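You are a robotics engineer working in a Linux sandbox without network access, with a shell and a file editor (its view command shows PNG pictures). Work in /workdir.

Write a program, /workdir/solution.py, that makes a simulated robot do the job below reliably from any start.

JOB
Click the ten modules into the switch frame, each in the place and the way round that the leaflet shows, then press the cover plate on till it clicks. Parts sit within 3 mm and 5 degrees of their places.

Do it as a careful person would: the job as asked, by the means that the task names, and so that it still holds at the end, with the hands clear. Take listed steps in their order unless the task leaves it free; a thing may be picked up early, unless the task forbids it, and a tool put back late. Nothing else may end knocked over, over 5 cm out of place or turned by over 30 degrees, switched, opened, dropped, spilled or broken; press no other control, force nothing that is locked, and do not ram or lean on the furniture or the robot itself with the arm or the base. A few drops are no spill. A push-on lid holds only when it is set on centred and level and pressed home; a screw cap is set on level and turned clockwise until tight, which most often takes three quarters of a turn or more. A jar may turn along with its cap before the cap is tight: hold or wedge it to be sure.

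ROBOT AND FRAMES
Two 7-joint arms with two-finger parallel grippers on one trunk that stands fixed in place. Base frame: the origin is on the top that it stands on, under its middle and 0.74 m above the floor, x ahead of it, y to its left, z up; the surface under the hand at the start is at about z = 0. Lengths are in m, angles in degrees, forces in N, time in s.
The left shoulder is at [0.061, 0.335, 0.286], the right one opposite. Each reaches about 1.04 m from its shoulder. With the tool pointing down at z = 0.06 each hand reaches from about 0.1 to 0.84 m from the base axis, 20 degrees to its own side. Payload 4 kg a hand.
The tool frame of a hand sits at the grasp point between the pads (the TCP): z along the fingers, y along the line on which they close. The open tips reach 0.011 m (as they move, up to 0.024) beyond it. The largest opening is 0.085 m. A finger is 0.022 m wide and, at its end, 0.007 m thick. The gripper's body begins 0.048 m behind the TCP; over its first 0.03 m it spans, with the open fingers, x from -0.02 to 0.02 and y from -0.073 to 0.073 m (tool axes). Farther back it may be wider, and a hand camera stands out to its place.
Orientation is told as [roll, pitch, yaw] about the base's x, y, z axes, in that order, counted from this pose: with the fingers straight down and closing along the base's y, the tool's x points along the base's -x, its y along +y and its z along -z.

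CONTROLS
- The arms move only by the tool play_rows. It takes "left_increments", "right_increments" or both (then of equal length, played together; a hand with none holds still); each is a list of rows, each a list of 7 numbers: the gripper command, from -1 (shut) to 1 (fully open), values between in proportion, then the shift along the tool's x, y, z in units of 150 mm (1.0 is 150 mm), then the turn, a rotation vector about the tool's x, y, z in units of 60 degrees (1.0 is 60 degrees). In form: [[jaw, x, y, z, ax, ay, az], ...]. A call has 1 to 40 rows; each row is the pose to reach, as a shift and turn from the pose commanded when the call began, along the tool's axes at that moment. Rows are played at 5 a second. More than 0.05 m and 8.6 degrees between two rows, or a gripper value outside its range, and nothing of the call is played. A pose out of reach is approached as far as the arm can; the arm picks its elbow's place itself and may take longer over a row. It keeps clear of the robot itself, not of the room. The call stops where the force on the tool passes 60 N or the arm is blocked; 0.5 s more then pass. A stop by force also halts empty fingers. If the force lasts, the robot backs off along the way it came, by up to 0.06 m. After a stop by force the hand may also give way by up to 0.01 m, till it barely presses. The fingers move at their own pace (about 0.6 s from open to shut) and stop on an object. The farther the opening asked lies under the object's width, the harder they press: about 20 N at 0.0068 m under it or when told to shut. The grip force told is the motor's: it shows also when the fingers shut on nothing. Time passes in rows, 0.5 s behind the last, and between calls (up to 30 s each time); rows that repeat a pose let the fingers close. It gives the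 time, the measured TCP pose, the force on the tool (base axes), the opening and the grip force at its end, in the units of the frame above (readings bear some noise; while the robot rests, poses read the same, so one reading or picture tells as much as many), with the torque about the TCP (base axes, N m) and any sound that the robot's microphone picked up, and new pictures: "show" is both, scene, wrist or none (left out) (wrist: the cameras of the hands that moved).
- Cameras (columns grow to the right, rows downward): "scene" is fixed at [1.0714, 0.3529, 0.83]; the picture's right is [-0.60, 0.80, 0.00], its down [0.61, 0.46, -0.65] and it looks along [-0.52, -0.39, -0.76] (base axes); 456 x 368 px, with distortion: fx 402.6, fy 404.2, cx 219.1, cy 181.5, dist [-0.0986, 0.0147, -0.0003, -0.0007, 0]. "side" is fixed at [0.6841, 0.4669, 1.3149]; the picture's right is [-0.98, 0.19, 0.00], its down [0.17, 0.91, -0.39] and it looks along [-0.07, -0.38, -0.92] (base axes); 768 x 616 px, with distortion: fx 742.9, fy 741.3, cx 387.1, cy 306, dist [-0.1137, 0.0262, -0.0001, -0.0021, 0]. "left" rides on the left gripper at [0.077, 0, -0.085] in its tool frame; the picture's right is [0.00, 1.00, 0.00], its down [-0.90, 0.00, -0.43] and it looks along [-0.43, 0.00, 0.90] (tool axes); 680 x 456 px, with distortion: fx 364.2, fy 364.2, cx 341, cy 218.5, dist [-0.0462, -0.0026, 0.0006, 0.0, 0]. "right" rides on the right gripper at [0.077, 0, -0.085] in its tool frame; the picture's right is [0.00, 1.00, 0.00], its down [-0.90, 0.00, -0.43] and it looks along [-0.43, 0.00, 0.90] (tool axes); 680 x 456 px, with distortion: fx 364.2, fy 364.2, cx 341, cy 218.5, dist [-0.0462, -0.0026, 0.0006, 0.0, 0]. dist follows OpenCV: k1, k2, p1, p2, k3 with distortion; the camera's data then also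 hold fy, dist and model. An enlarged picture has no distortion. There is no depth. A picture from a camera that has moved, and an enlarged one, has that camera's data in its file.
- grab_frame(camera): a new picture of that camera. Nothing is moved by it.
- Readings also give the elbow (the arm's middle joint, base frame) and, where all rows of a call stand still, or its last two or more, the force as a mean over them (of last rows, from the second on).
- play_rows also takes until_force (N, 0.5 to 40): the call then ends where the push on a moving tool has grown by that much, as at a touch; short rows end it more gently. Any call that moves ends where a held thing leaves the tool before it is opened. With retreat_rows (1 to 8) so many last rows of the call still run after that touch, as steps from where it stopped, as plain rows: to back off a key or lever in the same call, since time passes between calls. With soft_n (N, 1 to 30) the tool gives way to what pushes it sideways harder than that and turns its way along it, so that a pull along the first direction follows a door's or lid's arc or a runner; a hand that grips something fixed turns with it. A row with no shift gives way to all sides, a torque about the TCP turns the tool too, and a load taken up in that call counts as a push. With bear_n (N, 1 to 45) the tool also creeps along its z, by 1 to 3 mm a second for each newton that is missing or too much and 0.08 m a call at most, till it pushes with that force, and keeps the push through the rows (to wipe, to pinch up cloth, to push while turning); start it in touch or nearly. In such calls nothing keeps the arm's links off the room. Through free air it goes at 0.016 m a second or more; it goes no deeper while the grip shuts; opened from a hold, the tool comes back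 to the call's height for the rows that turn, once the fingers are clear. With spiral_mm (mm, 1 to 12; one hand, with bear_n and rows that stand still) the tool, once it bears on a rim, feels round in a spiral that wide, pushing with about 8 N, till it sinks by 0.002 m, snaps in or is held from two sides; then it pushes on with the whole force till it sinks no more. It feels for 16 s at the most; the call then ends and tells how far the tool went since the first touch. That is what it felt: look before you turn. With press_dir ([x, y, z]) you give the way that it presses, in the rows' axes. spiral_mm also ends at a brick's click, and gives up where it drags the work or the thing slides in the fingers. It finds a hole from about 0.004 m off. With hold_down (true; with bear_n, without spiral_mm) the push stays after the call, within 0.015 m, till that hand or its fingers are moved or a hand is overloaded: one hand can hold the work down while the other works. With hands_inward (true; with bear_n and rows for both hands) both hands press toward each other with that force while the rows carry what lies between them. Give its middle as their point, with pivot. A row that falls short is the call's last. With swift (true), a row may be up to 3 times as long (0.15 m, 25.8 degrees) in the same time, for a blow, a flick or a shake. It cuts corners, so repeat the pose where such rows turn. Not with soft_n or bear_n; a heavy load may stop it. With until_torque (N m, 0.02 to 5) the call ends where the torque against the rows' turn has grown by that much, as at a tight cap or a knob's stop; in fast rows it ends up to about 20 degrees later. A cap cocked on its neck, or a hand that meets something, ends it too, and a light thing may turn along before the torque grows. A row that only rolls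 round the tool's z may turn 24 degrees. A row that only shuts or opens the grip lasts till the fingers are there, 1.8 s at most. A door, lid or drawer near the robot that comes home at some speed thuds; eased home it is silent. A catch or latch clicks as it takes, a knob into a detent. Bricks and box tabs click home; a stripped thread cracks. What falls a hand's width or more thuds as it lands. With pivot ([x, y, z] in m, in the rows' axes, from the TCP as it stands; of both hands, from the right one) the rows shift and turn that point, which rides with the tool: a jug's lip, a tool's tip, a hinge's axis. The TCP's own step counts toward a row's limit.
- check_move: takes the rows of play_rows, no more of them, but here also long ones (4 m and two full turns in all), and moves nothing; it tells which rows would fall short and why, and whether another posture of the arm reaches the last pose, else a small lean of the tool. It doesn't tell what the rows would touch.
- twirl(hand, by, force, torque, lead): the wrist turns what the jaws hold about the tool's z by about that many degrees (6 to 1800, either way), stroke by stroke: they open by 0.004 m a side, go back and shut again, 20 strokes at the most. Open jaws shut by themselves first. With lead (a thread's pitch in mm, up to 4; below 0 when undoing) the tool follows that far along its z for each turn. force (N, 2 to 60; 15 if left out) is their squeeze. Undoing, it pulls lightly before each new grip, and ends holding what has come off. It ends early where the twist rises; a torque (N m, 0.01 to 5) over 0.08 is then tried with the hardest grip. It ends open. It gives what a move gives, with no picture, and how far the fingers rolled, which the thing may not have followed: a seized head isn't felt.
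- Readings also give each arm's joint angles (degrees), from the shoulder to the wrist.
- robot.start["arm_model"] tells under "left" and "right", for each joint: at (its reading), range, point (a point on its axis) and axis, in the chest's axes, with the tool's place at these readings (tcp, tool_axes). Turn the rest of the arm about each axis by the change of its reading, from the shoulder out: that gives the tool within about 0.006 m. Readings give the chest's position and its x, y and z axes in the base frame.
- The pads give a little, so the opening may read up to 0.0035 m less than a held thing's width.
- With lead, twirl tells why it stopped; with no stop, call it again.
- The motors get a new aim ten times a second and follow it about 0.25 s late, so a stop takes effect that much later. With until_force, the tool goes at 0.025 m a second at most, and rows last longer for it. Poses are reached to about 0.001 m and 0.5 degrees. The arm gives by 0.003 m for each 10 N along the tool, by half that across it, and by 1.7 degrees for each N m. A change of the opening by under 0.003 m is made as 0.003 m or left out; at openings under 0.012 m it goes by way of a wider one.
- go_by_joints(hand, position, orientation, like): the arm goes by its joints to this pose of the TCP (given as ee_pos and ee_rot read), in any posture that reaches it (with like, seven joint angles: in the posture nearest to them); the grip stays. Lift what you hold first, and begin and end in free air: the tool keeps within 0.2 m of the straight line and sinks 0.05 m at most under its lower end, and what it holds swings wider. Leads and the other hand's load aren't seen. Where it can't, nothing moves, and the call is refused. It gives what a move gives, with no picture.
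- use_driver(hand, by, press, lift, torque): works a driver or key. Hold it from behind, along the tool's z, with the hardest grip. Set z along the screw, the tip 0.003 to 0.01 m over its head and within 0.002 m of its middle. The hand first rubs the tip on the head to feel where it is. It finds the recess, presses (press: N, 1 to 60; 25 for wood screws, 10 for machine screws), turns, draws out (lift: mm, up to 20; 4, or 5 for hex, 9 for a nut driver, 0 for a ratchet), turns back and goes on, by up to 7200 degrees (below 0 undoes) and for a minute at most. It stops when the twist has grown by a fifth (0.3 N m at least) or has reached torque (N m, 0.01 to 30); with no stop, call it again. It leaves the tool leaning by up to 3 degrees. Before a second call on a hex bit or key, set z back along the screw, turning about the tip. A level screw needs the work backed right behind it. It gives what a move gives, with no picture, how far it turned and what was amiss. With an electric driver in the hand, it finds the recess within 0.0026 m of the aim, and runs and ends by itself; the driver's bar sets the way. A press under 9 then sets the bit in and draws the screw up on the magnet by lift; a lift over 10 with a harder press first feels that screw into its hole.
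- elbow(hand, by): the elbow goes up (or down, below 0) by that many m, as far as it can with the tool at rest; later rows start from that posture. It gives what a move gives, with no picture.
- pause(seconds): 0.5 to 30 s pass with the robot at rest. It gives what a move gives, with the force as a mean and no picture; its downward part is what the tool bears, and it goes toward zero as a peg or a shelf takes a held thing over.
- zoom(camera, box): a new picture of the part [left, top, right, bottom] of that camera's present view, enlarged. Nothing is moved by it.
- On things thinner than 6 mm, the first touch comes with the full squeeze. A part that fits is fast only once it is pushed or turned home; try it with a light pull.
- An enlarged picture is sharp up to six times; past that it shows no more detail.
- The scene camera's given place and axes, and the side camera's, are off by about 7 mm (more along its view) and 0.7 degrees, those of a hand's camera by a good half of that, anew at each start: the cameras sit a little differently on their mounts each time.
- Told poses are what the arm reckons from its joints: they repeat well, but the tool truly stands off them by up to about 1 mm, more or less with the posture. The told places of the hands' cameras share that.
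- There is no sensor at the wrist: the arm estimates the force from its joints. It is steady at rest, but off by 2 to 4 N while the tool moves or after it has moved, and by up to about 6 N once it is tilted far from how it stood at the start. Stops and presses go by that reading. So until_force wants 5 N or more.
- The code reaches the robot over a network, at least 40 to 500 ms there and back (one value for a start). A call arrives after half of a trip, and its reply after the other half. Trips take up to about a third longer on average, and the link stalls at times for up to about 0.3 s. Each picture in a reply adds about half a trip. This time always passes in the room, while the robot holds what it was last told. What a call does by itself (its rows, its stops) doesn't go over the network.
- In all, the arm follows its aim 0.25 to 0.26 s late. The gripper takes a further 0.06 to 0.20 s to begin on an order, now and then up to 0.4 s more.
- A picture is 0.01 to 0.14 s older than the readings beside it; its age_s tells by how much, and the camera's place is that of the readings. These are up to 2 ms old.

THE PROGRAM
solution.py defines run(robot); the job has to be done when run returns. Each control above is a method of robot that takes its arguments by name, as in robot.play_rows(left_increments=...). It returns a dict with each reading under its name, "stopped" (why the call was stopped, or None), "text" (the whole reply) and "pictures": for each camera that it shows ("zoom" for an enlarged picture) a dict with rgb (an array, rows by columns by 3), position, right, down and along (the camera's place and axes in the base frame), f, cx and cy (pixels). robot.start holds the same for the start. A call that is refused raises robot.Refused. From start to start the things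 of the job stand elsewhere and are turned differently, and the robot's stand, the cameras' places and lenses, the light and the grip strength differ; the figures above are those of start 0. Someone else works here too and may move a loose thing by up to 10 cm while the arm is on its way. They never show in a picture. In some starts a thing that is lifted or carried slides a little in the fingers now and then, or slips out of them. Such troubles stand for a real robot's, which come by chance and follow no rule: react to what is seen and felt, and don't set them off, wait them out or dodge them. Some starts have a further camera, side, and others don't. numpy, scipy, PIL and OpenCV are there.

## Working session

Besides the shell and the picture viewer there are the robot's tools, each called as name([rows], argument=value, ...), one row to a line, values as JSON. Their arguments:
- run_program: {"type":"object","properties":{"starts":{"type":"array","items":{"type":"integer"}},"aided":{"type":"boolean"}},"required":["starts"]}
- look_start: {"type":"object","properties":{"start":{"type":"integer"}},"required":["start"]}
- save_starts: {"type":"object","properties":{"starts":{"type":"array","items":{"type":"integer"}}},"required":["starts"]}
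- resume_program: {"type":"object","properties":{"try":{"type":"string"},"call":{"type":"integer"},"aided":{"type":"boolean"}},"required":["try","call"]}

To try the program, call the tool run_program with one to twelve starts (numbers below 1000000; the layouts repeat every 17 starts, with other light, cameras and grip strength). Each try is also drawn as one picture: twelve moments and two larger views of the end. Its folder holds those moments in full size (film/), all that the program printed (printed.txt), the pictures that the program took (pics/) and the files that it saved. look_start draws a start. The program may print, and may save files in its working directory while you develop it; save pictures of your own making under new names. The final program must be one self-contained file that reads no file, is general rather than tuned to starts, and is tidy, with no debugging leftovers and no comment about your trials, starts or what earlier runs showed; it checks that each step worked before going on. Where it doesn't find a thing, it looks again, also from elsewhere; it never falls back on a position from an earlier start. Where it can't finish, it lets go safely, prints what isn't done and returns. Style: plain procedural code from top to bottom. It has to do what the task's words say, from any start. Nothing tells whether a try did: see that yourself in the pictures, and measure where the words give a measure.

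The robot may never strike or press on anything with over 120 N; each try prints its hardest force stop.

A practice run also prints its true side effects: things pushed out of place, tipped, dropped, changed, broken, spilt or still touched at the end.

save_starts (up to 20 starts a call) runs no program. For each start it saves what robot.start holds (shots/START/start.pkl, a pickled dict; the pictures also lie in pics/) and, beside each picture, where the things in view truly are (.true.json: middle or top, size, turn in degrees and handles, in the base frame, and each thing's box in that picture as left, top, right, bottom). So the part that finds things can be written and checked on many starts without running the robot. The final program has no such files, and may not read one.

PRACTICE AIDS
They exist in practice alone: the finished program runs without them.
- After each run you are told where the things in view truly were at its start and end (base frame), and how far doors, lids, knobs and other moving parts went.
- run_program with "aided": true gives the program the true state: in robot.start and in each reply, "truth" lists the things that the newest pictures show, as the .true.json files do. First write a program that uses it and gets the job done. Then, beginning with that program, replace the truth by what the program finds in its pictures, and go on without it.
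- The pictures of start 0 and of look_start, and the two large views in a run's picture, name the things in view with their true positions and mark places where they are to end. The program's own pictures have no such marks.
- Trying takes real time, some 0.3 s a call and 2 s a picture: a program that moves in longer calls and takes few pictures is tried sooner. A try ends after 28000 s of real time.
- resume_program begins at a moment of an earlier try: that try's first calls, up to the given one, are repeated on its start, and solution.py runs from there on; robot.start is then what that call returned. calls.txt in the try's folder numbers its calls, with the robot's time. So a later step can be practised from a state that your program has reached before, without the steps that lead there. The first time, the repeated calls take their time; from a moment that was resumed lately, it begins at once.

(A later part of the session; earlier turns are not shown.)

```bash
cd /workdir && ls src dev && wc -l src/* && cat src/00_head* src/10_geom* src/20_parts*
```

```text
dev:
aid.py
build.py
cal1.py
cal2.py
cases.pk
cases.py
col.py
collect.py
drop.py
ed.py
faces.py
faces2.py
faces3.py
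kin0.py
leaf.py
log.py
mont.py
names.py
prof.py
rect.py
refs.py
replay.py
rp.py
s1.py
s2.py
s3.py
st.py
t1.py
t2.py
t_map.py
tr.py
x1.py
x2.py
x3.py
xkin.py
xlib.py

src:
00_head.py
10_geom.py
20_parts.py
30_arm.py
40_move.py
50_see.py
60_find.py
62_survey.py
70_handle.py
75_fit.py
78_search.py
80_cover.py
90_run.py
   33 src/00_head.py
   99 src/10_geom.py
  111 src/20_parts.py
  280 src/30_arm.py
  125 src/40_move.py
  228 src/50_see.py
  111 src/60_find.py
  234 src/62_survey.py
  296 src/70_handle.py
  135 src/75_fit.py
  139 src/78_search.py
   51 src/80_cover.py
  104 src/90_run.py
 1946 total
"""Clicks ten modules into a switch frame as its leaflet shows, then presses the cover plate on.

Lengths are in m unless marked mm, angles in degrees. A pose is a 4 x 4 matrix in the base frame.
"""
from itertools import product
from types import SimpleNamespace

import cv2
import numpy as np
from numpy.lib.stride_tricks import sliding_window_view
from scipy.optimize import least_squares
from scipy.spatial import ConvexHull
from scipy.spatial.transform import Rotation

MM = 0.001
X, Y, Z = np.eye(3)
HANDS = ("left", "right")
DOWN = np.diag([-1.0, 1.0, -1.0])  # the tool's axes at zero roll, pitch and yaw
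HALF_TURN = np.diag([-1.0, -1.0, 1.0, 1.0])
FULL_OPENING = 0.0852

# The leaflet, with the frame's label toward the reader: the top row, then the bottom row, left to right.
LEAFLET_ROWS = (("light switch", "light switch", "fan regulator", "light switch", "light switch"),
                ("power switch", "indicator", "socket", "blank", "charger"))

# All that is known of the robot and the room; run() fills it.
world = SimpleNamespace()


class Setback(Exception):
    """A step did not work out."""


# ---------------------------------------------------------------- poses

def turn(axis, degrees):
    """Rotation matrix about an axis."""
    axis = np.asarray(axis, float)
    return Rotation.from_rotvec(axis / np.linalg.norm(axis) * np.radians(degrees)).as_matrix()


def axes_along(direction):
    """Axes whose z has this direction."""
    return Rotation.align_vectors([direction], [Z])[0].as_matrix()


def pose(position=(0, 0, 0), axes=np.eye(3)):
    result = np.eye(4)
    result[:3, :3], result[:3, 3] = axes, position
    return result


def flat_pose(x, y, z, yaw):
    return pose((x, y, z), turn(Z, yaw))


def apply(T, points):
    return np.asarray(points) @ T[:3, :3].T + T[:3, 3]


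def shifted(T, shift):
    return pose(T[:3, 3] + shift, T[:3, :3])


def nudged(T, step):
    """T shifted by step[:3] and turned about its own origin by the rotation vector step[3:]."""
    return pose(T[:3, 3] + step[:3], Rotation.from_rotvec(step[3:]).as_matrix() @ T[:3, :3])


def apart(A, B):
    """Distance and angle between two poses."""
    angle = Rotation.from_matrix(A[:3, :3].T @ B[:3, :3]).magnitude()
    return np.linalg.norm(A[:3, 3] - B[:3, 3]), np.degrees(angle)


def heading(direction):
    return np.degrees(np.arctan2(direction[1], direction[0]))


def first(entries):
    return entries[0]


def grid(*ranges):
    return np.stack(np.meshgrid(*ranges, indexing="ij"), -1).reshape(-1, len(ranges))


# ---------------------------------------------------------------- shapes

def ring(z, half_x, half_y, x=0, y=0):
    """Corners in m of a level rectangle given in mm."""
    return np.array([[x + a * half_x, y + b * half_y, z] for a, b in ((1, 1), (-1, 1), (-1, -1), (1, -1))]) * MM


def outline(corners):
    return list(zip(corners, np.roll(corners, -1, 0)))


def loft_edges(rings):
    edges = [edge for corners in rings for edge in outline(corners)]
    return edges + [edge for low, high in zip(rings, rings[1:]) for edge in zip(low, high)]


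def make_shape(edges, solids, spacing):
    """A shape is a set of points along its edges, and the convex solids that can hide them."""
    points, tangents = [], []
    for a, b in edges:
        length = np.linalg.norm(b - a)
        count = int(length / spacing)
        for k in range(count if count > 1 else 0):
            points.append(a + (b - a) * (k + 1) / (count + 1))
            tangents.append((b - a) / length)
    solids = [np.vstack(solid) for solid in solids]
    corners = np.vstack(solids)
    return SimpleNamespace(points=np.array(points), tangents=np.array(tangents), solids=solids, corners=corners,
                           planes=[np.unique(ConvexHull(solid).equations.round(6), axis=0) for solid in solids],
                           middle=(corners.min(0) + corners.max(0)) / 2, radius=np.linalg.norm(np.ptp(corners, axis=0)) / 2)


def hidden(points, eye, shape, T):
    """Which points the shape, standing at T, hides from the eye."""
    back = np.linalg.inv(T)
    eye = apply(back, eye)
    rays = apply(back, points) - eye
    result = np.zeros(len(points), bool)
    for planes in shape.planes:
        rate = rays @ planes[:, :3].T
        cross = -(planes[:, :3] @ eye + planes[:, 3] + 0.1 * MM) / np.where(np.abs(rate) < 1e-9, 1e-9, rate)
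        enter = np.where(rate <= -1e-9, cross, 0).max(1)
        leave = np.where(rate > -1e-9, cross, 1).min(1)
        result |= enter < np.minimum(leave, 1)
    return result


# ---------------------------------------------------------------- the parts

# A module's origin is the middle of its back, z points to its face and y to the top of its face.
FLANGE_LOW = 22 * MM  # the foot of the flange, which comes to lie on the frame
WIDER = 11.25  # mm on either side, for a double module


def module_shape(wider):
    body = [ring(0, 7.7 + wider, 17.4), ring(4, 9.3 + wider, 19), ring(22, 9.3 + wider, 19)]
    flange = [ring(22, 11 + wider, 22.3), ring(30, 11 + wider, 22.3), ring(31, 10 + wider, 21.3)]
    return make_shape(loft_edges(body[1:]) + outline(body[0]) + loft_edges(flange[:2]), [body, flange], 3 * MM)


MODULE = module_shape(0), module_shape(WIDER)  # a single one and a double one

# What each face shows: x, y, z in mm, and the colour there in a light that makes the bench look like WOOD.
WOOD, WHITE, GREY, DARK, BLACK = (120, 95, 65), (190, 187, 160), (125, 127, 113), (62, 61, 54), (45, 45, 38)
RED, ORANGE, GREEN, BLUE = (175, 60, 45), (200, 120, 25), (80, 170, 70), (60, 100, 165)
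FACES = {
    "light switch": [(0, 12.7, 32.5, RED), (0, 6, 33, WHITE), (0, -6, 34, WHITE), (0, -12.7, 34.5, WHITE)],
    "power switch": [(0, 12.7, 32.5, WHITE), (0, 6, 33, RED), (0, -6, 34, RED), (0, -12.7, 34.5, RED)],
    "indicator": [(0, 12, 34, ORANGE), (0, 6, 34, ORANGE), (0, -6, 31, WHITE), (0, -12, 31, WHITE)],
    "charger": [(3, 9, 31, BLUE), (-3, 9, 31, BLUE), (0, 0, 31, DARK), (0, -7, 31, DARK), (0, -12, 31, GREEN)],
    "blank": [(0, 12.7, 31, GREY), (0, 6, 31, GREY), (0, -6, 31, GREY), (0, -12.7, 31, GREY)],
    "socket": [(0, 11.5, 31, BLACK), (9.5, -9.5, 31, BLACK), (-9.5, -9.5, 31, BLACK), (0, 0, 31, WHITE)],
    "fan regulator": [(0, 9, 43, BLACK), (0, 4, 43, BLACK), (0, -7, 43, GREY), (7, 0, 43, GREY), (-17, 17, 31, WHITE)],
}
DOUBLE_KINDS = ("socket", "fan regulator")

# What stands out of a face: half x, half y and the height of its top in mm.
KNOBS = {"light switch": (8.5, 18, 35), "power switch": (8.5, 18, 35), "indicator": (6, 15, 34), "fan regulator": (13, 13, 43)}

# The frame's origin is the middle of its top, y points away from its label.
FRAME_HEIGHT, BOARD_HEIGHT = 48.4 * MM, 12 * MM
ROW_Y, SLOT_X = (36, -36), (-56.25, -33.75, 0, 33.75, 56.25)  # mm
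SLOTS = list(product(range(2), range(5)))  # row and column


def frame_shape(filled=()):
    """The frame, with the flanges of modules in these slots."""
    rings = [ring(0, 83, 68), ring(-5, 83, 68)]
    solids = [rings[:]]
    for row, column in SLOTS:
        x, y = SLOT_X[column], ROW_Y[row]
        wider = 0 if x else WIDER
        if (row, column) in filled:
            rings.append(ring(8.5, 10.7 + wider, 22, x, y))
            solids.append([ring(0, 10.7 + wider, 22, x, y), rings[-1]])
        else:
            rings.append(ring(0, 9.7 + wider, 19.4, x, y))
    return make_shape([edge for corners in rings for edge in outline(corners)], solids, 5 * MM)


FRAME = frame_shape()
FRAME_BARS = [(83, 16.6, 0, 0), (83, 6.3, 0, 61.7), (83, 6.3, 0, -61.7), (8.5, 68, 74.5, 0), (8.5, 68, -74.5, 0)]

# The cover's origin is the middle of its top. It lies on battens at first.
COVER_THICKNESS, COVER_BAR, BATTEN_HEIGHT = 8 * MM, 26.2 * MM, 18 * MM
COVER_RINGS = [ring(0, 89, 74), ring(-8, 89, 74)] + [ring(0, 68, 22.9, 0, y) for y in ROW_Y]
COVER_BARS = [(89, 13.1, 0, 0), (89, 7.55, 0, 66.45), (89, 7.55, 0, -66.45), (10.5, 74, 78.5, 0), (10.5, 74, -78.5, 0)]
COVER = make_shape([edge for corners in COVER_RINGS for edge in outline(corners)],
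                   [[ring(0, *bar), ring(-8, *bar)] for bar in COVER_BARS], 5 * MM)

# The leaflet's origin is the middle of its front foot, y points to its back.
LEAFLET_WIDTH, LEAFLET_DEPTH, LEAFLET_HEIGHT, LEAFLET_LEAN = 0.42, 0.193, 0.265, 25


# The ways in which a part can lie on the bench.
WAYS = {"upright": np.eye(3), "side": turn(Y, -84.6), "end": turn(X, 79.6), "face": turn(Y, 180)}


def rest_pose(shape, way):
    """The pose in which the shape lies this way on the bench, with its middle over the origin."""
    corners = shape.corners @ WAYS[way].T
    low, high = corners.min(0), corners.max(0)
    return pose(-np.append((low + high)[:2] / 2, low[2]), WAYS[way])


def way_of(T):
    return ("side", "end", "upright" if T[2, 2] > 0 else "face")[np.abs(T[2, :3]).argmax()]


def make_part(shape, T):
    """The record of a module or the cover."""
    return SimpleNamespace(shape=shape, pose=T, way=way_of(T), double=shape is MODULE[1], slot=None, clicked=False,
                           kind="cover" if shape is COVER else None, full_presses=0)


def middle_of(part):
    return apply(part.pose, part.shape.middle)


def lies_flat(part):
    """Whether the part rests on the bench itself."""
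    rest = rest_pose(part.shape, part.way)
    return abs(part.pose[2, 3] - rest[2, 3]) < 4 * MM and np.abs(np.abs(part.pose[2, :3]) - np.abs(rest[2, :3])).max() < 0.06


def troubles_at(point):
    """How many steps have failed with a part at this place."""
    return sum(np.linalg.norm(each[:2] - point[:2]) < 0.03 for each in world.troubles)


def failures(part):
    return troubles_at(middle_of(part))


def parts():
    return world.modules + [world.cover] * (world.cover is not None)
```

```bash
cd /workdir && cat src/30_arm* src/40_move*
```

```text
# ---------------------------------------------------------------- the arms and what they must not touch

def read_arm(model, chest):
    """Shoulder, link lengths and joint senses, found by turning all joints of the model back to zero."""
    points, axes = np.array(model["point"] + [model["tcp"]]), np.array(model["axis"])
    tool_axes = np.array(model["tool_axes"]).T
    for i, angle in enumerate(model["at"]):
        back = turn(axes[i], -angle)
        points[i + 1:] = (points[i + 1:] - points[i]) @ back.T + points[i]
        axes[i + 1:] = axes[i + 1:] @ back.T
        tool_axes = back @ tool_axes
    points += chest
    limits = np.array(model["range"])
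    limits[5, 0] = 3  # the wrist is only ever bent one way
    return SimpleNamespace(shoulder=np.append(points[0, :2], points[1, 2]), lengths=np.diff(points[1::2, 2]),
                           senses=axes.round().sum(1), tool_axes=tool_axes.round(), limits=limits)


def forward(hand, postures):
    """Elbows, wrists and tool poses for rows of joint angles."""
    arm = world.arms[hand]
    angles = np.atleast_2d(postures) * arm.senses
    upper = Rotation.from_euler("ZYZ", angles[:, :3], degrees=True).as_matrix()
    lower = upper @ Rotation.from_rotvec(angles[:, 3:4] * Y, degrees=True).as_matrix()
    last = lower @ Rotation.from_euler("ZYZ", angles[:, 4:], degrees=True).as_matrix()
    elbows = arm.shoulder + arm.lengths[0] * upper[:, :, 2]
    wrists = elbows + arm.lengths[1] * lower[:, :, 2]
    tools = np.tile(np.eye(4), (len(angles), 1, 1))
    tools[:, :3, :3], tools[:, :3, 3] = last @ arm.tool_axes, wrists + arm.lengths[2] * last[:, :, 2]
    return elbows, wrists, tools


def ball_joint_angles(axes):
    """Both sets of z-y-z angles that give these axes."""
    angles = np.degrees([np.arctan2(axes[:, 1, 2], axes[:, 0, 2]), np.arccos(np.clip(axes[:, 2, 2], -1, 1)),
                         np.arctan2(axes[:, 2, 1], -axes[:, 2, 0])]).T
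    return angles, angles * [1, -1, 1] + [180, 0, 180]


def backward(hand, T):
    """Rows of joint angles that put the tool at T, with the elbow at various places."""
    arm = world.arms[hand]
    upper_arm, forearm, hand_length = arm.lengths
    span = T[:3, 3] - hand_length * T[:3, 2] - arm.shoulder
    length = np.linalg.norm(span)
    if not 0.25 < length < upper_arm + forearm - 0.008:
        return np.zeros((0, 7))
    along = span / length
    across = np.cross(along, Z) / np.linalg.norm(along[:2])
    foot = (upper_arm ** 2 + length ** 2 - forearm ** 2) / (2 * length)
    swivel = np.radians(np.arange(-65, 66, 10))[:, None]
    elbows = foot * along + np.sqrt(upper_arm ** 2 - foot ** 2) * (
        np.cos(swivel) * np.cross(across, along) + np.sin(swivel) * across)
    upper, lower = elbows / upper_arm, (span - elbows) / forearm
    hinge = np.cross(upper, lower)
    hinge /= np.linalg.norm(hinge, axis=1, keepdims=True)
    bend = np.degrees(np.arccos(np.sum(upper * lower, 1, keepdims=True)))
    shoulders = ball_joint_angles(np.stack([np.cross(hinge, upper), hinge, upper], 2))
    wrists = ball_joint_angles(np.stack([np.cross(hinge, lower), hinge, lower], 1) @ T[:3, :3] @ arm.tool_axes.T)
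    postures = (np.vstack([np.hstack([a, bend, b]) for a in shoulders for b in wrists]) * arm.senses + 180) % 360 - 180
    return postures[within_limits(hand, postures)]


def within_limits(hand, postures):
    low, high = world.arms[hand].limits.T
    return np.all((postures > low + 7) & (postures < high - 7), -1)


def tip_depth(gap):
    """How far the fingertips reach beyond the TCP at this opening."""
    return (np.sqrt(57 ** 2 - (gap / MM / 2 - 6.1) ** 2) - 32.8) * MM


def hand_balls(gap):
    """The hand as balls in the tool frame: rows of x, y, z and radius."""
    half, tip = gap / MM / 2, tip_depth(gap) / MM
    finger = [(x, half + 3.5, tip - z, 3.5) for x in (-7.5, 0, 7.5) for z in (3.5, 10, 17, 24, 31)]
    finger += [(x, half + y, tip, 0) for x in (-11, 11) for y in (0, 7)] + [(x, half + 13, tip - 6, 0) for x in (-8, 8)]
    finger += [(x, half + 8, tip - z, 5.5) for x in (-3.5, 3.5) for z in (11, 20, 29, 38)]
    finger += [(0, half + 16, tip - 55, 19), (0, 52 + half / 5, -75, 18), (0, 18, -72, 27), (55, 25, -157, 28)]
    body = [(-43, 0, -104, 24), (81, 0, -101, 23)] + [(0, 0, -z, 42) for z in range(120, 310, 30)]
    return np.vstack([finger, np.multiply(finger, [1, -1, 1, 1]), body]) * MM


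def placed(T, balls):
    """Balls given in the frame of T, for one pose or a stack of them."""
    middles = balls[:, :3] @ np.swapaxes(T[..., :3, :3], -1, -2) + T[..., None, :3, 3]
    return np.concatenate([middles, np.broadcast_to(balls[:, 3:], middles[..., :1].shape)], -1)


def link_balls(hand, postures, outset=0.6):
    """The upper arm, from this share of its length on, and the forearm as balls; one set for each posture."""
    elbows, wrists, _ = forward(hand, postures)
    shoulder = world.arms[hand].shoulder
    middles = np.concatenate([np.linspace(shoulder + outset * (elbows - shoulder), elbows, 7, axis=1),
                              np.linspace(elbows, wrists, 7, axis=1)], 1)
    return np.concatenate([middles, np.full(middles[..., :1].shape, 0.058)], -1)


def block(T, low, high):
    """An obstacle: the box between two corners in the frame of T, as its pose and half sizes."""
    return T @ pose(np.add(low, high) / 2), np.subtract(high, low) / 2


def grown(blocks, margin):
    return [(T, half + margin) for T, half in blocks]


def beam(a, b, radius):
    """An obstacle round the line from a to b."""
    return block(pose(a, axes_along(b - a)), (-radius,) * 3, (radius, radius, np.linalg.norm(b - a) + radius))


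def part_blocks(part):
    """The part as obstacles: its body, and what stands out of its face."""
    blocks = [block(part.pose, part.shape.corners.min(0), part.shape.corners.max(0))]
    knob = KNOBS.get(part.kind or ("fan regulator" if part.double else "light switch"))
    if knob:
        blocks.append(block(part.pose, np.multiply(knob, (-MM, -MM, 0)), np.multiply(knob, MM)))
    return blocks


def solid_blocks(part):
    """The part as blocks that follow its shape."""
    return [block(part.pose, solid.min(0), solid.max(0)) for solid in part.shape.solids]


def all_part_blocks(spare=None):
    return [each for part in parts() if part is not spare for each in part_blocks(part)]


def stand():
    """The robot's post, mast, head and arm columns, each as its two ends and its radius."""
    lines = [((0, 0, 0), (0, 0, 0.06), 0.05), ((0, 0, 0.1), (-0.17, 0, 0.85), 0.035),
             ((-0.17, -0.04, 0.9), (-0.17, 0.04, 0.9), 0.07)]
    lines += [(arm.shoulder * [1, 1, 0], arm.shoulder, 0.052) for arm in world.arms.values()]
    return [(np.array(a), np.array(b), radius) for a, b, radius in lines]


def frame_block():
    return block(world.frame, (-0.083, -0.068, -FRAME_HEIGHT), (0.083, 0.068, 0))


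def board_block():
    return block(world.frame, (-0.12, -0.085, -FRAME_HEIGHT), (0.12, 0.085, BOARD_HEIGHT - FRAME_HEIGHT))


def leaflet_blocks():
    half, slant = LEAFLET_WIDTH / 2 + 0.005, LEAFLET_HEIGHT / np.cos(np.radians(LEAFLET_LEAN))
    return [block(world.leaflet @ pose(axes=turn(X, -LEAFLET_LEAN)), (-half, 0, 0), (half, 0.01, slant)),
            block(world.leaflet, (-half, 0.12, 0), (half, LEAFLET_DEPTH, LEAFLET_HEIGHT)),
            block(world.leaflet, (-half, 0.06, 0), (half, 0.12, LEAFLET_HEIGHT / 2))]


def furniture():
    """The leaflet, the frame with its board, and the cover's battens, as far as they have been found."""
    return leaflet_blocks() + ([] if world.frame is None else [frame_block(), board_block()]) + world.battens


def big_things():
    """What can hide a module on the bench."""
    return leaflet_blocks() + [frame_block()] + (part_blocks(world.cover) if world.cover else [])


def room_blocks():
    return [block(pose(), (-2, -2, -1), (2, 2, 0)), block(world.wall, (-2, 0, 0), (2, 1, 2))] + [beam(*line) for line in stand()]


def obstacles(hand, spare=None, as_now=False):
    """All that this hand and its arm must keep clear of, the other arm parked or as it is now.

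    Spare is a part to leave out.
    """
    other = other_hand(hand)
    elbow, wrist, T = (each[0] for each in forward(other, joints(other) if as_now else world.parking[other]))
    blocks = [beam(world.arms[other].shoulder, elbow, 0.06), beam(elbow, wrist, 0.06),
              block(T, (-0.1, -0.1, -0.31), (0.1, 0.1, 0.03))]
    return stacked(blocks + room_blocks() + furniture() + all_part_blocks(spare) + world.clutter)


def stacked(blocks):
    poses, halves = (np.array(each) for each in zip(*blocks))
    return np.linalg.inv(poses), halves


def clearance(balls, blocks):
    """The least distance from each set of balls to the stacked blocks."""
    backs, halves = blocks
    local = (balls[..., :3] @ backs[:, :3, :3].reshape(-1, 3).T).reshape(*balls.shape[:-1], -1, 3) + backs[:, :3, 3]
    beyond = np.abs(local) - halves
    distance = np.linalg.norm(np.maximum(beyond, 0), axis=-1) + np.minimum(beyond.max(-1), 0)
    return (distance.min(-1) - balls[..., 3]).min(-1)


def screened(points, eye, blocks):
    """Which points the stacked blocks hide from the eye."""
    backs, halves = blocks
    origins = backs[:, :3, :3] @ eye + backs[:, :3, 3]
    rays = np.einsum("bij,nj->nbi", backs[:, :3, :3], points - eye) + 1e-12
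    near, far = (-np.sign(rays) * halves - origins) / rays, (np.sign(rays) * halves - origins) / rays
    return np.any(near.max(-1) < np.minimum(far.min(-1), 0.995), 1)


def screens_for(part=None):
    """The frame and all other parts, as stacked blocks that can hide this part."""
    return stacked(grown([frame_block()] + [each for other in parts() if other is not part for each in solid_blocks(other)], -MM / 2))


def best_posture(hand, T, blocks, near):
    """The easiest posture for this tool pose that keeps the arm clear, and its cost; near is the posture before."""
    postures = backward(hand, T)
    if not len(postures):
        return None, np.inf
    room = clearance(link_balls(hand, postures), blocks)
    low, high = world.arms[hand].limits.T
    spare = np.minimum(postures - low, high - postures)
    elbows = forward(hand, postures)[0]
    cost = (np.abs(postures - near).max(1) / 100 + np.abs(postures - near).sum(1) / 400
            + 12 * (elbows[:, 2].max() - elbows[:, 2]) + 30 * np.maximum(0.1 - room, 0)
            + np.maximum(28 - spare, 0).sum(1) / 10 + np.maximum(45 - postures[:, 3], 0) / 15
            + np.maximum(np.abs(postures[:, 4]) - 90, 0) / 50 + np.where(room < 0.025, np.inf, 0))
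    return postures[cost.argmin()], cost.min()


def direct_legs(hand, start, end):
    """The straight line in joint angles, cut into legs on which the tool goes straight enough for go_by_joints."""
    track = forward(hand, np.linspace(start, end, 15))[2][:, :3, 3]
    if (np.linalg.norm(track - np.linspace(track[0], track[-1], 15), axis=1).max() < 0.15
            and track[:, 2].min() > min(track[0, 2], track[-1, 2]) - 0.03):
        return [end]
    return direct_legs(hand, start, (start + end) / 2) + direct_legs(hand, (start + end) / 2, end)


def room_on(hand, postures, balls, blocks):
    """The places of the tool in these postures, and the clearances of the hand and of the arm."""
    tools = forward(hand, postures)[2]
    return tools[:, :3, 3], np.c_[clearance(placed(tools, balls), blocks), clearance(link_balls(hand, postures), blocks)]


def way_is_free(hand, way, balls, blocks, ends, growth):
    """Whether straight lines through these postures keep clear.

    Ends holds the places and clearances at the outset and the goal; from there the clearance must grow at this rate.
    """
    for stride, (start, end) in product((6, 1), list(zip(way, way[1:]))):
        count = int(np.max(np.abs(end - start) / (1.5, 1.5, 1.5, 1.5, 3, 3, 5))) + 6
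        places, room = room_on(hand, np.linspace(start, end, count)[stride // 2::stride], balls, blocks)
        needed = ends[1] - 0.004 + growth * np.linalg.norm(places[:, None] - ends[0], axis=2)[..., None]
        if np.any(room < np.minimum(needed.min(1), (0.028, 0.04))):
            return False
    return True


def plan_way(hand, goal, balls, blocks, detour):
    """Postures that lead from the present one to the goal: straight, over a rise or, with detour, round about."""
    start = joints(hand)
    ends = room_on(hand, np.array([start, goal]), balls, blocks)
    ways = [[start, goal]]
    for lift in np.outer([3, 6, 10, 15, 22, 30], np.eye(7)[1]):
        ways += [[start, *(start + np.outer(stops, goal - start) - lift), goal] for stops in ([0.5], [0.8], [0.2], [0, 1])]
    for growth, way in product((0.2, 0.05), [] if detour else ways):
        if within_limits(hand, np.array(way))[1:-1].all() and way_is_free(hand, way, balls, blocks, ends, growth):
            return way
    trees = [[start]], [[goal]]
    for spread in np.repeat([8, 15, 25, 40], 3):
        vias = start + world.random.uniform(0, 1, (60, 1)) * (goal - start) + world.random.normal(0, spread, (60, 7))
        vias = vias[within_limits(hand, vias)]
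        tools = forward(hand, vias)[2]
        vias = vias[(clearance(placed(tools, balls), blocks) > 0.05) & (tools[:, 2, 2] < -0.4)]
        for via in sorted(vias, key=lambda q: np.abs(q - start).max() + np.abs(q - goal).max()):
            links = [next((way for way in tree[:1] + sorted(tree[1:], key=lambda way: np.abs(way[-1] - via).sum())[:2]
                           if way_is_free(hand, [way[-1], via], balls, blocks, ends, 0.03)), None) for tree in trees]
            if all(links):
                return links[0] + [via] + links[1][::-1]
            for tree, way in zip(trees, links):
                if way:
                    tree.append(way + [via])
    raise Setback("no free way for the arm")


# ---------------------------------------------------------------- moving

def command(name, **arguments):
    """Calls the robot and keeps its readings."""
    try:
        reply = getattr(world.robot, name)(**arguments)
    except world.robot.Refused as refusal:
        raise Setback(f"{name} was refused: {refusal}") from None
    world.now.update(reply)
    world.clicks += any(word in str(reply.get("heard")) for word in ("snap", "click"))
    return reply


def other_hand(hand):
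    return HANDS[hand == HANDS[0]]


def tool(hand):
    axes = Rotation.from_euler("xyz", world.now[hand + "_ee_rot"], degrees=True).as_matrix()
    return pose(world.now[hand + "_ee_pos"], axes @ DOWN)


def joints(hand):
    return np.array(world.now[hand + "_joint angles"], float)


def opening(hand):
    return world.now[hand + "_finger_gap"]


def slide(hand, T=None, gap=None, step=0.02, rest=2, **options):
    """Moves the tool straight to T, with the fingers told to take this gap, and lets it come to rest."""
    if gap is not None:
        world.gaps[hand] = gap
    change = np.eye(4) if T is None else np.linalg.inv(tool(hand)) @ T
    shift, twist = change[:3, 3], Rotation.from_matrix(change[:3, :3]).as_rotvec(degrees=True)
    count = int(min(max(np.linalg.norm(shift) / step, np.linalg.norm(twist) / 4), 39 - rest)) + 1
    jaw = 2 * world.gaps[hand] / FULL_OPENING - 1
    rows = [np.r_[jaw, part * shift / 0.15, part * twist / 60].tolist()
            for part in np.minimum(np.arange(1, count + rest + 1) / count, 1)]
    return command("play_rows", **{hand + "_increments": rows}, **options)


def slide_exactly(hand, T, **options):
    for _ in range(3):
        distance, angle = apart(tool(hand), T)
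        if distance < 0.5 * MM and angle < 0.4:
            return
        if slide(hand, T, **options)["stopped"]:
            raise Setback("the hand met something")


def lower(hand, T, force=10):
    """Moves slowly to T, or until the hand is pushed back. Returns how far above T it has stopped."""
    slide(hand, T, step=0.005, until_force=force)
    return tool(hand)[2, 3] - T[2, 3]


def rise(hand, height):
    """Lifts the tool straight up. After a hard push one move falls short."""
    T = shifted(tool(hand), height * Z)
    slide(hand, T, step=0.012, rest=1)
    if apart(tool(hand), T)[0] > 0.005:
        slide(hand, T, step=0.012, rest=1)


def travel(hand, T, posture, load=np.zeros((0, 4)), spare=None):
    """Goes through free air to the tool pose T; load is what the hand holds, as balls in the tool frame."""
    balls = np.vstack([hand_balls(opening(hand)), load])
    for attempt in range(4):
        way = plan_way(hand, posture, balls, obstacles(hand, spare, as_now=True), detour=attempt > 0)
        legs = [leg for start, end in zip(way, way[1:]) for leg in direct_legs(hand, start, end)]
        try:
            for like, goal in zip(legs, list(forward(hand, legs)[2][:-1]) + [T]):
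                angles = Rotation.from_matrix(goal[:3, :3] @ DOWN).as_euler("xyz", degrees=True)
                reply = command("go_by_joints", hand=hand, position=goal[:3, 3].tolist(),
                                orientation=angles.tolist(), like=like.tolist())
                if reply["stopped"]:
                    break
        except Setback:
            continue
        if apart(tool(hand), T)[0] > 0.01:
            raise Setback("the arm was stopped on its way")
        return
    raise Setback("the arm found no way")


def parking_posture(hand):
    """A posture with the hand drawn up before its own shoulder, out of the other one's way."""
    shoulder = world.arms[hand].shoulder
    blocks = stacked(room_blocks() + furniture())
    choices = []
    for outward, yaw in grid([0.1, 0.05, 0, -0.05, -0.1], [0, 90]):
        T = pose(shoulder + [0.21, outward * np.sign(shoulder[1]), 0.09], turn(Z, yaw) @ DOWN)
        if clearance(np.array([[*T[:3, 3] + 0.1 * Z, 0.11]]), blocks) > 0.03:
            posture, cost = best_posture(hand, T, blocks, np.array([0, -15, 0, 110, 0, 85, 90]))
            choices.append((cost - 6 * outward, posture))
    return cheapest(choices, "no place to park the arm")[1]


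def park(hand):
    posture = np.append(world.parking[hand][:6], joints(hand)[6].clip(-160, 160))
    travel(hand, forward(hand, posture)[2][0], posture)
    world.parked.add(hand)


def working_hand():
    return min(HANDS, key=lambda hand: hand in world.parked)


def take_turn(hand):
    """Makes this hand the working one."""
    if other_hand(hand) not in world.parked:
        park(other_hand(hand))
    world.parked.discard(hand)


def cheapest(choices, complaint):
    """The choice with the lowest cost, which is its first entry."""
    best = min(choices, key=first, default=(np.inf,))
    if best[0] == np.inf:
        raise Setback(complaint)
    return best
```

```bash
cd /workdir && cat src/50_see* src/60_find*
```

```text
# ---------------------------------------------------------------- pictures

def make_view(camera, picture):
    """A picture freed of distortion, with its camera's told pose and the pixels that the arms leave open."""
    rgb, f, centre = picture["rgb"], picture["f"], np.array([picture["cx"], picture["cy"]])
    if "dist" in picture:
        lens, plain = (np.array([[f, 0, centre[0]], [0, fy, centre[1]], [0, 0, 1]]) for fy in (picture["fy"], f))
        maps = cv2.initUndistortRectifyMap(lens, np.array(picture["dist"]), None, plain, rgb.shape[1::-1], cv2.CV_32FC1)
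        rgb = cv2.remap(rgb, *maps, cv2.INTER_LINEAR, borderMode=cv2.BORDER_REPLICATE)
    axes = Rotation.from_matrix(np.c_[picture["right"], picture["down"], picture["along"]]).as_matrix()
    smooth = cv2.GaussianBlur(rgb.astype(np.float32), (0, 0), 0.8)
    view = SimpleNamespace(camera=camera, told=pose(picture["position"], axes), f=f, centre=centre, rgb=smooth,
                           log=np.log(smooth + 15), open=np.ones(rgb.shape[:2], np.uint8))
    balls = [placed(tool(hand), hand_balls(opening(hand))) for hand in HANDS]
    balls += [link_balls(hand, joints(hand), 0.1)[0] for hand in HANDS]
    balls = np.vstack(balls + [np.linspace([*a, radius], [*b, radius], 20) for a, b, radius in stand()])
    depths = (balls[:, :3] - view.told[:3, 3]) @ axes[:, 2]
    for middle, radius, depth in zip(project(view, balls[:, :3]), balls[:, 3], depths):
        if depth > radius + 0.02:
            cv2.circle(view.open, middle.round().astype(int).tolist(), int(1.15 * f * radius / depth) + 2, 0, -1)
    return view


def eye(view):
    """The camera's pose, with what has been learnt of how it really sits."""
    return view.told @ world.mount_errors.get(view.camera, np.eye(4))


def project(view, points, camera_pose=None):
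    local = apply(np.linalg.inv(eye(view) if camera_pose is None else camera_pose), points)
    return local[..., :2] / np.maximum(local[..., 2:], 0.01) * view.f + view.centre


def sample(image, pixels):
    """The image at these places (a table of columns and rows), and zero outside it."""
    return cv2.remap(np.asarray(image, np.float32), np.asarray(pixels, np.float32), None, cv2.INTER_LINEAR)


def silhouette(view, solids):
    """The pixels covered by convex solids, each given by its corners."""
    mask = np.zeros_like(view.open)
    for corners in solids:
        cv2.fillConvexPoly(mask, cv2.convexHull(np.clip(project(view, corners), -9999, 9999).round().astype(np.int32)), 1)
    return mask


def block_corners(blocks):
    return [apply(T, grid(*[(-1, 1)] * 3) * half) for T, half in blocks]


def tint(rgb):
    """Colour without brightness: red against blue, and green against both."""
    log = np.log(rgb + 6)
    return np.stack([log[..., 0] - log[..., 2], 2 * log[..., 1] - log[..., 0] - log[..., 2]], -1)


def learn_wood(view):
    """Takes the warmest large part of a wide picture for the bench."""
    tints = tint(view.rgb[::3, ::3]).reshape(-1, 2)
    warm = tints[tints[:, 0] > np.percentile(tints[:, 0], 95) - 0.15]
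    if len(warm) >= world.wood_counts.get(view.camera, 0) or np.median(warm[:, 0]) > world.wood[view.camera][0] + 0.15:
        world.wood[view.camera], world.wood_counts[view.camera] = np.median(warm, 0), len(warm)
        world.wood_colours[view.camera] = np.median(view.rgb[wood_pixels(view)], 0)


def off_wood(view):
    return tint(view.rgb) - world.wood[view.camera]


def wood_pixels(view):
    difference = off_wood(view)
    return (np.linalg.norm(difference, axis=-1) < 0.23) & (view.open > 0)


def wide_view(hand):
    view = make_view(hand, command("grab_frame", camera=hand)["pictures"][hand])
    learn_wood(view)
    return view


def close_view(hand, point, radius):
    """An enlarged picture of what lies within this radius of the point."""
    camera = world.cameras[hand]
    local = apply(np.linalg.inv(tool(hand) @ camera.mount), point)
    middle, half = local[:2] / local[2] * camera.f + camera.centre, radius / local[2] * camera.f
    low, high = np.clip([middle - half, middle + half], 0, camera.size).astype(int)
    return make_view(hand, command("zoom", camera=hand, box=low.tolist() + high.tolist())["pictures"]["zoom"])


def bring_camera(point, distance, hands=HANDS, leans=(0, 13, 25, 38), yaws=range(0, 360, 20), wish=None):
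    """Brings a hand's camera to look at the point; wish may give a further cost for each viewing direction."""
    choices = []
    for hand in hands:
        blocks, balls = obstacles(hand), hand_balls(opening(hand))
        back = np.linalg.inv(world.cameras[hand].mount)
        for lean, yaw in grid(leans, yaws):
            axes = turn(Z, yaw) @ turn(Y, -lean)
            along = -axes[:, 2]
            T = pose(point - distance * along, axes @ turn(Y, -7) @ np.c_[Y, X, -Z]) @ back
            if clearance(placed(T, balls), blocks) > 0.04:
                posture, cost = best_posture(hand, T, blocks, joints(hand))
                cost += (wish(along) if wish else lean / 15) + 1.5 * (hand in world.parked) + world.random.uniform(0, 0.5)
                choices.append((cost, hand, T, posture))
    _, hand, T, posture = cheapest(choices, "no camera can look there")
    take_turn(hand)
    travel(hand, T, posture)
    return hand


# ---------------------------------------------------------------- fitting shapes to edges

def edge_pixels(view, shape, T):
    """Where the shape's edge points lie in the picture, the normals there, and which can be seen."""
    points = apply(T, shape.points)
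    pixels = project(view, points)
    along = project(view, points + MM * shape.tangents @ T[:3, :3].T) - pixels
    normals = along[:, ::-1] * [1, -1] / (np.linalg.norm(along, axis=1, keepdims=True) + 1e-9)
    return pixels, normals, ~hidden(points, eye(view)[:3, 3], shape, T)


def pixels_per_metre(view, point):
    return view.f / ((point - eye(view)[:3, 3]) @ eye(view)[:3, 2])


def match_edges(view, shape, T, reach, screens=None):
    """For each edge point of the shape, the best edge in the picture within about this reach.

    Screens are stacked blocks that may stand in front of the shape.
    """
    pixels, normals, visible = edge_pixels(view, shape, T)
    visible &= sample(view.open, [pixels])[0] > 0.99
    if screens:
        visible &= ~screened(apply(T, shape.points), eye(view)[:3, 3], screens)
    scale = pixels_per_metre(view, T[:3, 3])
    width = max(reach * scale, 1.2)
    steps = np.arange(-int(2 * width) - 3, int(2 * width) + 4)
    lines = pixels[:, None] + steps[:, None] * normals[:, None]
    along = normals[:, None, ::-1] * [1, -1]
    profile = np.mean([cv2.remap(view.log, (lines + k * along).astype(np.float32), None, cv2.INTER_LINEAR,
                                 borderMode=cv2.BORDER_REPLICATE) for k in (-3, -1, 1, 3)], 0)
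    slope = np.linalg.norm(profile[:, 2:] - profile[:, :-2], axis=2)
    before, here, after = slope[:, :-2], slope[:, 1:-1], slope[:, 2:]
    offsets = steps[2:-2] + np.clip(0.5 * (before - after) / np.minimum(before - 2 * here + after, -1e-6), -1, 1)
    peaks = (here >= before) & (here > after) & (here > 0.035)
    merit = peaks * np.sqrt(np.minimum(here / 0.3, 1)) * np.exp(-0.5 * (offsets / width) ** 2)
    best = np.arange(len(pixels)), merit.argmax(1)
    return SimpleNamespace(pixels=pixels, normals=normals, visible=visible, weights=merit[best] * visible,
                           targets=np.sum(normals * pixels, 1) + offsets[best], scale=scale)


def misfit(view, shape, T, match, camera_pose=None):
    """Weighted distances in m between the shape's edge points and their matches."""
    pixels = project(view, apply(T, shape.points), camera_pose)
    return (np.sum(pixels * match.normals, 1) - match.targets) * match.weights / match.scale


def leeway(shifts, turns, axes=np.eye(3)):
    """How far a pose may be expected to be off: along (mm) and about (degrees) the given axes."""
    return np.kron(np.eye(2), axes) * np.r_[np.multiply(shifts, MM), np.radians(turns)]


def fit(views, shape, T, freedom, reaches=(3, 2, 1.2, 0.7, 0.4), screens=None):
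    """Moves the shape from T, within its leeway, until its edges lie on those of the pictures.

    Returns the pose and the matches in the last picture.
    """
    step = np.zeros(6)
    for reach in np.multiply(reaches, MM):
        poses = [nudged(T, freedom @ (step + 0.01 * d)) for d in np.eye(7, 6, -1)]
        matches = [(view, match_edges(view, shape, poses[0], reach, screens)) for view in views]
        now, *moved = (np.hstack([misfit(view, shape, each, match) for view, match in matches]) / (1.5 * reach) for each in poses)
        slopes = (np.array(moved) - now) / 0.01
        step -= np.linalg.solve(slopes @ slopes.T + np.eye(6), slopes @ now + step)
    T = nudged(T, freedom @ step)
    return T, match_edges(views[-1], shape, T, 0.5 * MM, screens)


def share(flags, among):
    return np.sum(flags & among) / max(among.sum(), 1)


def support(match):
    """The share of the visible edge points that have an edge under them."""
    return share(match.weights > 0.25, match.visible)


def shift_grid(radius, step, heights=(0,)):
    steps = np.arange(-int(radius / step), int(radius / step) + 1) * step
    return grid(steps, steps, heights)


def edge_windows(view, zoom, reach, worth):
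    """For each of eight slants and each pixel of the picture at this zoom, the strength of such edges round about."""
    small, worth = (cv2.resize(image, None, fx=zoom, fy=zoom, interpolation=cv2.INTER_AREA)
                    for image in (view.log, np.float32(view.open * worth)))
    dx, dy = cv2.Sobel(small, -1, 1, 0), cv2.Sobel(small, -1, 0, 1)
    layers = []
    for angle in np.arange(8) * np.pi / 8:
        across, along = (np.linalg.norm(dx * np.cos(a) + dy * np.sin(a), axis=2) for a in (angle, angle + np.pi / 2))
        layer = np.sqrt(np.clip(across - along - 0.08, 0, 1)) * worth
        layers.append(np.pad(cv2.GaussianBlur(cv2.dilate(layer, np.ones((2, 2))), (0, 0), 0.8), reach))
    return sliding_window_view(np.float32(layers), (2 * reach + 1,) * 2, axis=(1, 2))


def search(views, guesses, shifts, cell, worth=lambda view: 1):
    """Gives each guess (shape, pose) that one of the shifts with which its edges fit best. Returns them, the best first.

    Cell is the detail looked at. Worth may tell for each pixel of a view how much an edge there counts.
    """
    middle = np.mean([apply(T, shape.middle) for shape, T in guesses], 0)
    lookups = []
    for view in views:
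        zoom = 1 / (cell * pixels_per_metre(view, middle))
        offsets = ((project(view, middle + shifts) - project(view, middle)) * zoom).round().astype(int)
        reach = np.abs(offsets).max()
        lookups.append((view, zoom, (offsets + reach) @ [1, 2 * reach + 1], edge_windows(view, zoom, reach, worth(view))))
    results = []
    for shape, T in guesses:
        scores = 0
        for view, zoom, offsets, windows in lookups:
            pixels, normals, visible = edge_pixels(view, shape, T)
            columns, rows = np.clip(pixels[visible] * zoom, 0, np.subtract(windows.shape[2:0:-1], 1)).round().astype(int).T
            slants = np.round(np.arctan2(normals[visible, 1], normals[visible, 0]) * 8 / np.pi).astype(int) % 8
            scores += windows[slants, rows, columns].mean(0).take(offsets)
        results.append((-scores.max(), (shape, shifted(T, shifts[scores.argmax()]))))
    return [guess for _, guess in sorted(results, key=first)]


# ---------------------------------------------------------------- a map of the bench

CELL = 0.004
MAP_X, MAP_Y = np.arange(-0.1, 1.15, CELL), np.arange(-0.7, 0.85, CELL)
CELLS = grid(MAP_X, MAP_Y).reshape(len(MAP_X), len(MAP_Y), 2)


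def cells_at(height):
    return np.dstack([CELLS, np.full(CELLS.shape[:2], height)])


def opened(cells, width):
    """The map without what is narrower than this many cells."""
    return cv2.morphologyEx(np.uint8(cells), cv2.MORPH_OPEN, np.ones((width, width))) > 0


def bench_map(views, height, covers=(), grain=1):
    """The cells at this height through which a view saw wood, and those where views saw only something else."""
    wood, seen = np.zeros((2, *CELLS.shape[:2]), bool)
    for view in views:
        pixels = project(view, cells_at(height))
        open_pixels = view.open & ~silhouette(view, block_corners(covers))
        wood |= opened(sample(wood_pixels(view) & open_pixels, pixels) > 0.7, grain)
        seen |= sample(open_pixels, pixels) > 0.99
    return wood, seen & ~wood


def blue_map(views, height):
    """The share of the views that saw each cell blue."""
    blue, seen = np.zeros((2, *CELLS.shape[:2]))
    for view in views:
        pixels = project(view, cells_at(height))
        blue += sample(np.clip(-off_wood(view)[..., 0] / 0.3 - 1.7, 0, 1) * view.open, pixels)
        seen += sample(view.open, pixels)
    return blue / np.maximum(seen, 1)


def find_pattern(layers, size, yaws, height):
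    """The score and pose at which a pattern fits the maps best.

    Each layer is a map and the boxes (x, y, half x, half y in mm) over which its mean counts toward the score.
    """
    steps = np.arange(-int(size / CELL), int(size / CELL) + 1) * CELL / MM
    choices = []
    for yaw in yaws:
        local = grid(steps, steps) @ turn(Z, yaw)[:2, :2]
        score = 0
        for layer, boxes in layers:
            kernel = np.any([np.all(np.abs(local - box[:2]) < box[2:], 1) for box in boxes], 0).reshape(len(steps), -1)
            score += cv2.filter2D(np.float32(layer), -1, np.float32(kernel / kernel.sum()), borderType=cv2.BORDER_CONSTANT)
        choices.append((score.max(), flat_pose(*CELLS.reshape(-1, 2)[score.argmax()], height, yaw)))
    return max(choices, key=first)


def border(half_x, half_y, width):
    """Four boxes round a rectangle."""
    return [box for side in (-1, 1) for box in ((side * (half_x + width / 2), 0, width / 2, half_y),
                                                (0, side * (half_y + width / 2), half_x, width / 2))]


def find_leaflet(views):
    """The leaflet stands on the bench with bare wood before and beside it. The wall is the bench's edge behind it."""
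    wood, solid = bench_map(views, 0, grain=6)
    foot = [(solid, [(0, 10, 210, 10)]), (wood, [(0, -10, 210, 10)])]
    rest = [(solid, [(0, 60, 210, 40)]), (wood, [(0, -100, 160, 60)]),
            (wood / 2, [(-230, 50, 20, 50)]), (wood / 2, [(230, 50, 20, 50)])]
    coarse = find_pattern(foot + rest, 0.27, range(0, 360, 6), 0)[1]
    near = np.linalg.norm(CELLS - coarse[:2, 3], axis=2) < 0.3
    layers = [(3 * near * layer, boxes) for layer, boxes in foot] + rest
    score, leaflet = find_pattern(layers, 0.27, heading(coarse[:, 0]) + np.arange(-14, 15), 0)
    if score < 6.8:
        raise Setback("the leaflet was not found")
    _, labels, stats, _ = cv2.connectedComponentsWithStats(np.uint8(opened(wood, 12)))
    bench = np.uint8(labels == 1 + stats[1:, cv2.CC_STAT_AREA].argmax())
    walls = [leaflet @ pose(axes=turn(Z, yaw)) for yaw in range(-3, 4)]
    depth, wall = min(((apply(np.linalg.inv(T), cells_at(0)[bench > 0])[:, 1].max(), T) for T in walls),
                      key=first)
    world.leaflet, world.wall = leaflet, wall @ pose((0, np.clip(depth, LEAFLET_DEPTH, LEAFLET_DEPTH + 0.03), 0))
    world.bench = cv2.fillConvexPoly(bench, cv2.convexHull(cv2.findNonZero(bench)), 1) > 0


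def correct_leaflet(views):
    """Puts the leaflet's foot on the line where the wood ends in these views."""
    wood, solid = bench_map(views, 0, grain=3)
    x, y, _ = np.moveaxis(apply(np.linalg.inv(world.leaflet), cells_at(0)), -1, 0)
    near = (np.abs(x) < 0.18) & (np.abs(y) < 0.04)
    if min(np.sum(wood & near), np.sum(solid & near)) > 300:
        lines = grid(np.arange(-0.03, 0.031, 0.002), np.arange(-0.08, 0.081, 0.01))
        votes = (y[near] > lines[:, :1] + lines[:, 1:] * x[near]) @ (1.0 * solid[near] - wood[near])
        offset, slope = lines[votes.argmax()]
        world.leaflet = world.leaflet @ flat_pose(0, offset, 0, np.degrees(slope))


def rough_frame(views):
    wood, solid = bench_map(views, FRAME_HEIGHT)
    layers = [(solid - blue_map(views, FRAME_HEIGHT), [(0, 0, 83, 68)]), (wood, border(83, 68, 24))]
    score, T = find_pattern(layers, 0.14, range(0, 180, 3), FRAME_HEIGHT)
    return T if score > 1.4 else None


def rough_cover(views):
    choices = []
    for height in np.add((BATTEN_HEIGHT, FRAME_HEIGHT + 0.012), COVER_THICKNESS):
        blue = blue_map(views, height)
        layers = [(blue, border(68, 59, 18) + [(0, 0, 68, 13)]),
                  (-blue, border(89, 74, 20) + [(0, y, 68, 23) for y in ROW_Y])]
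        choices.append(find_pattern(layers, 0.15, range(0, 180, 3), height))
    score, T = max(choices, key=first)
    return T if score > 0.35 else None
```

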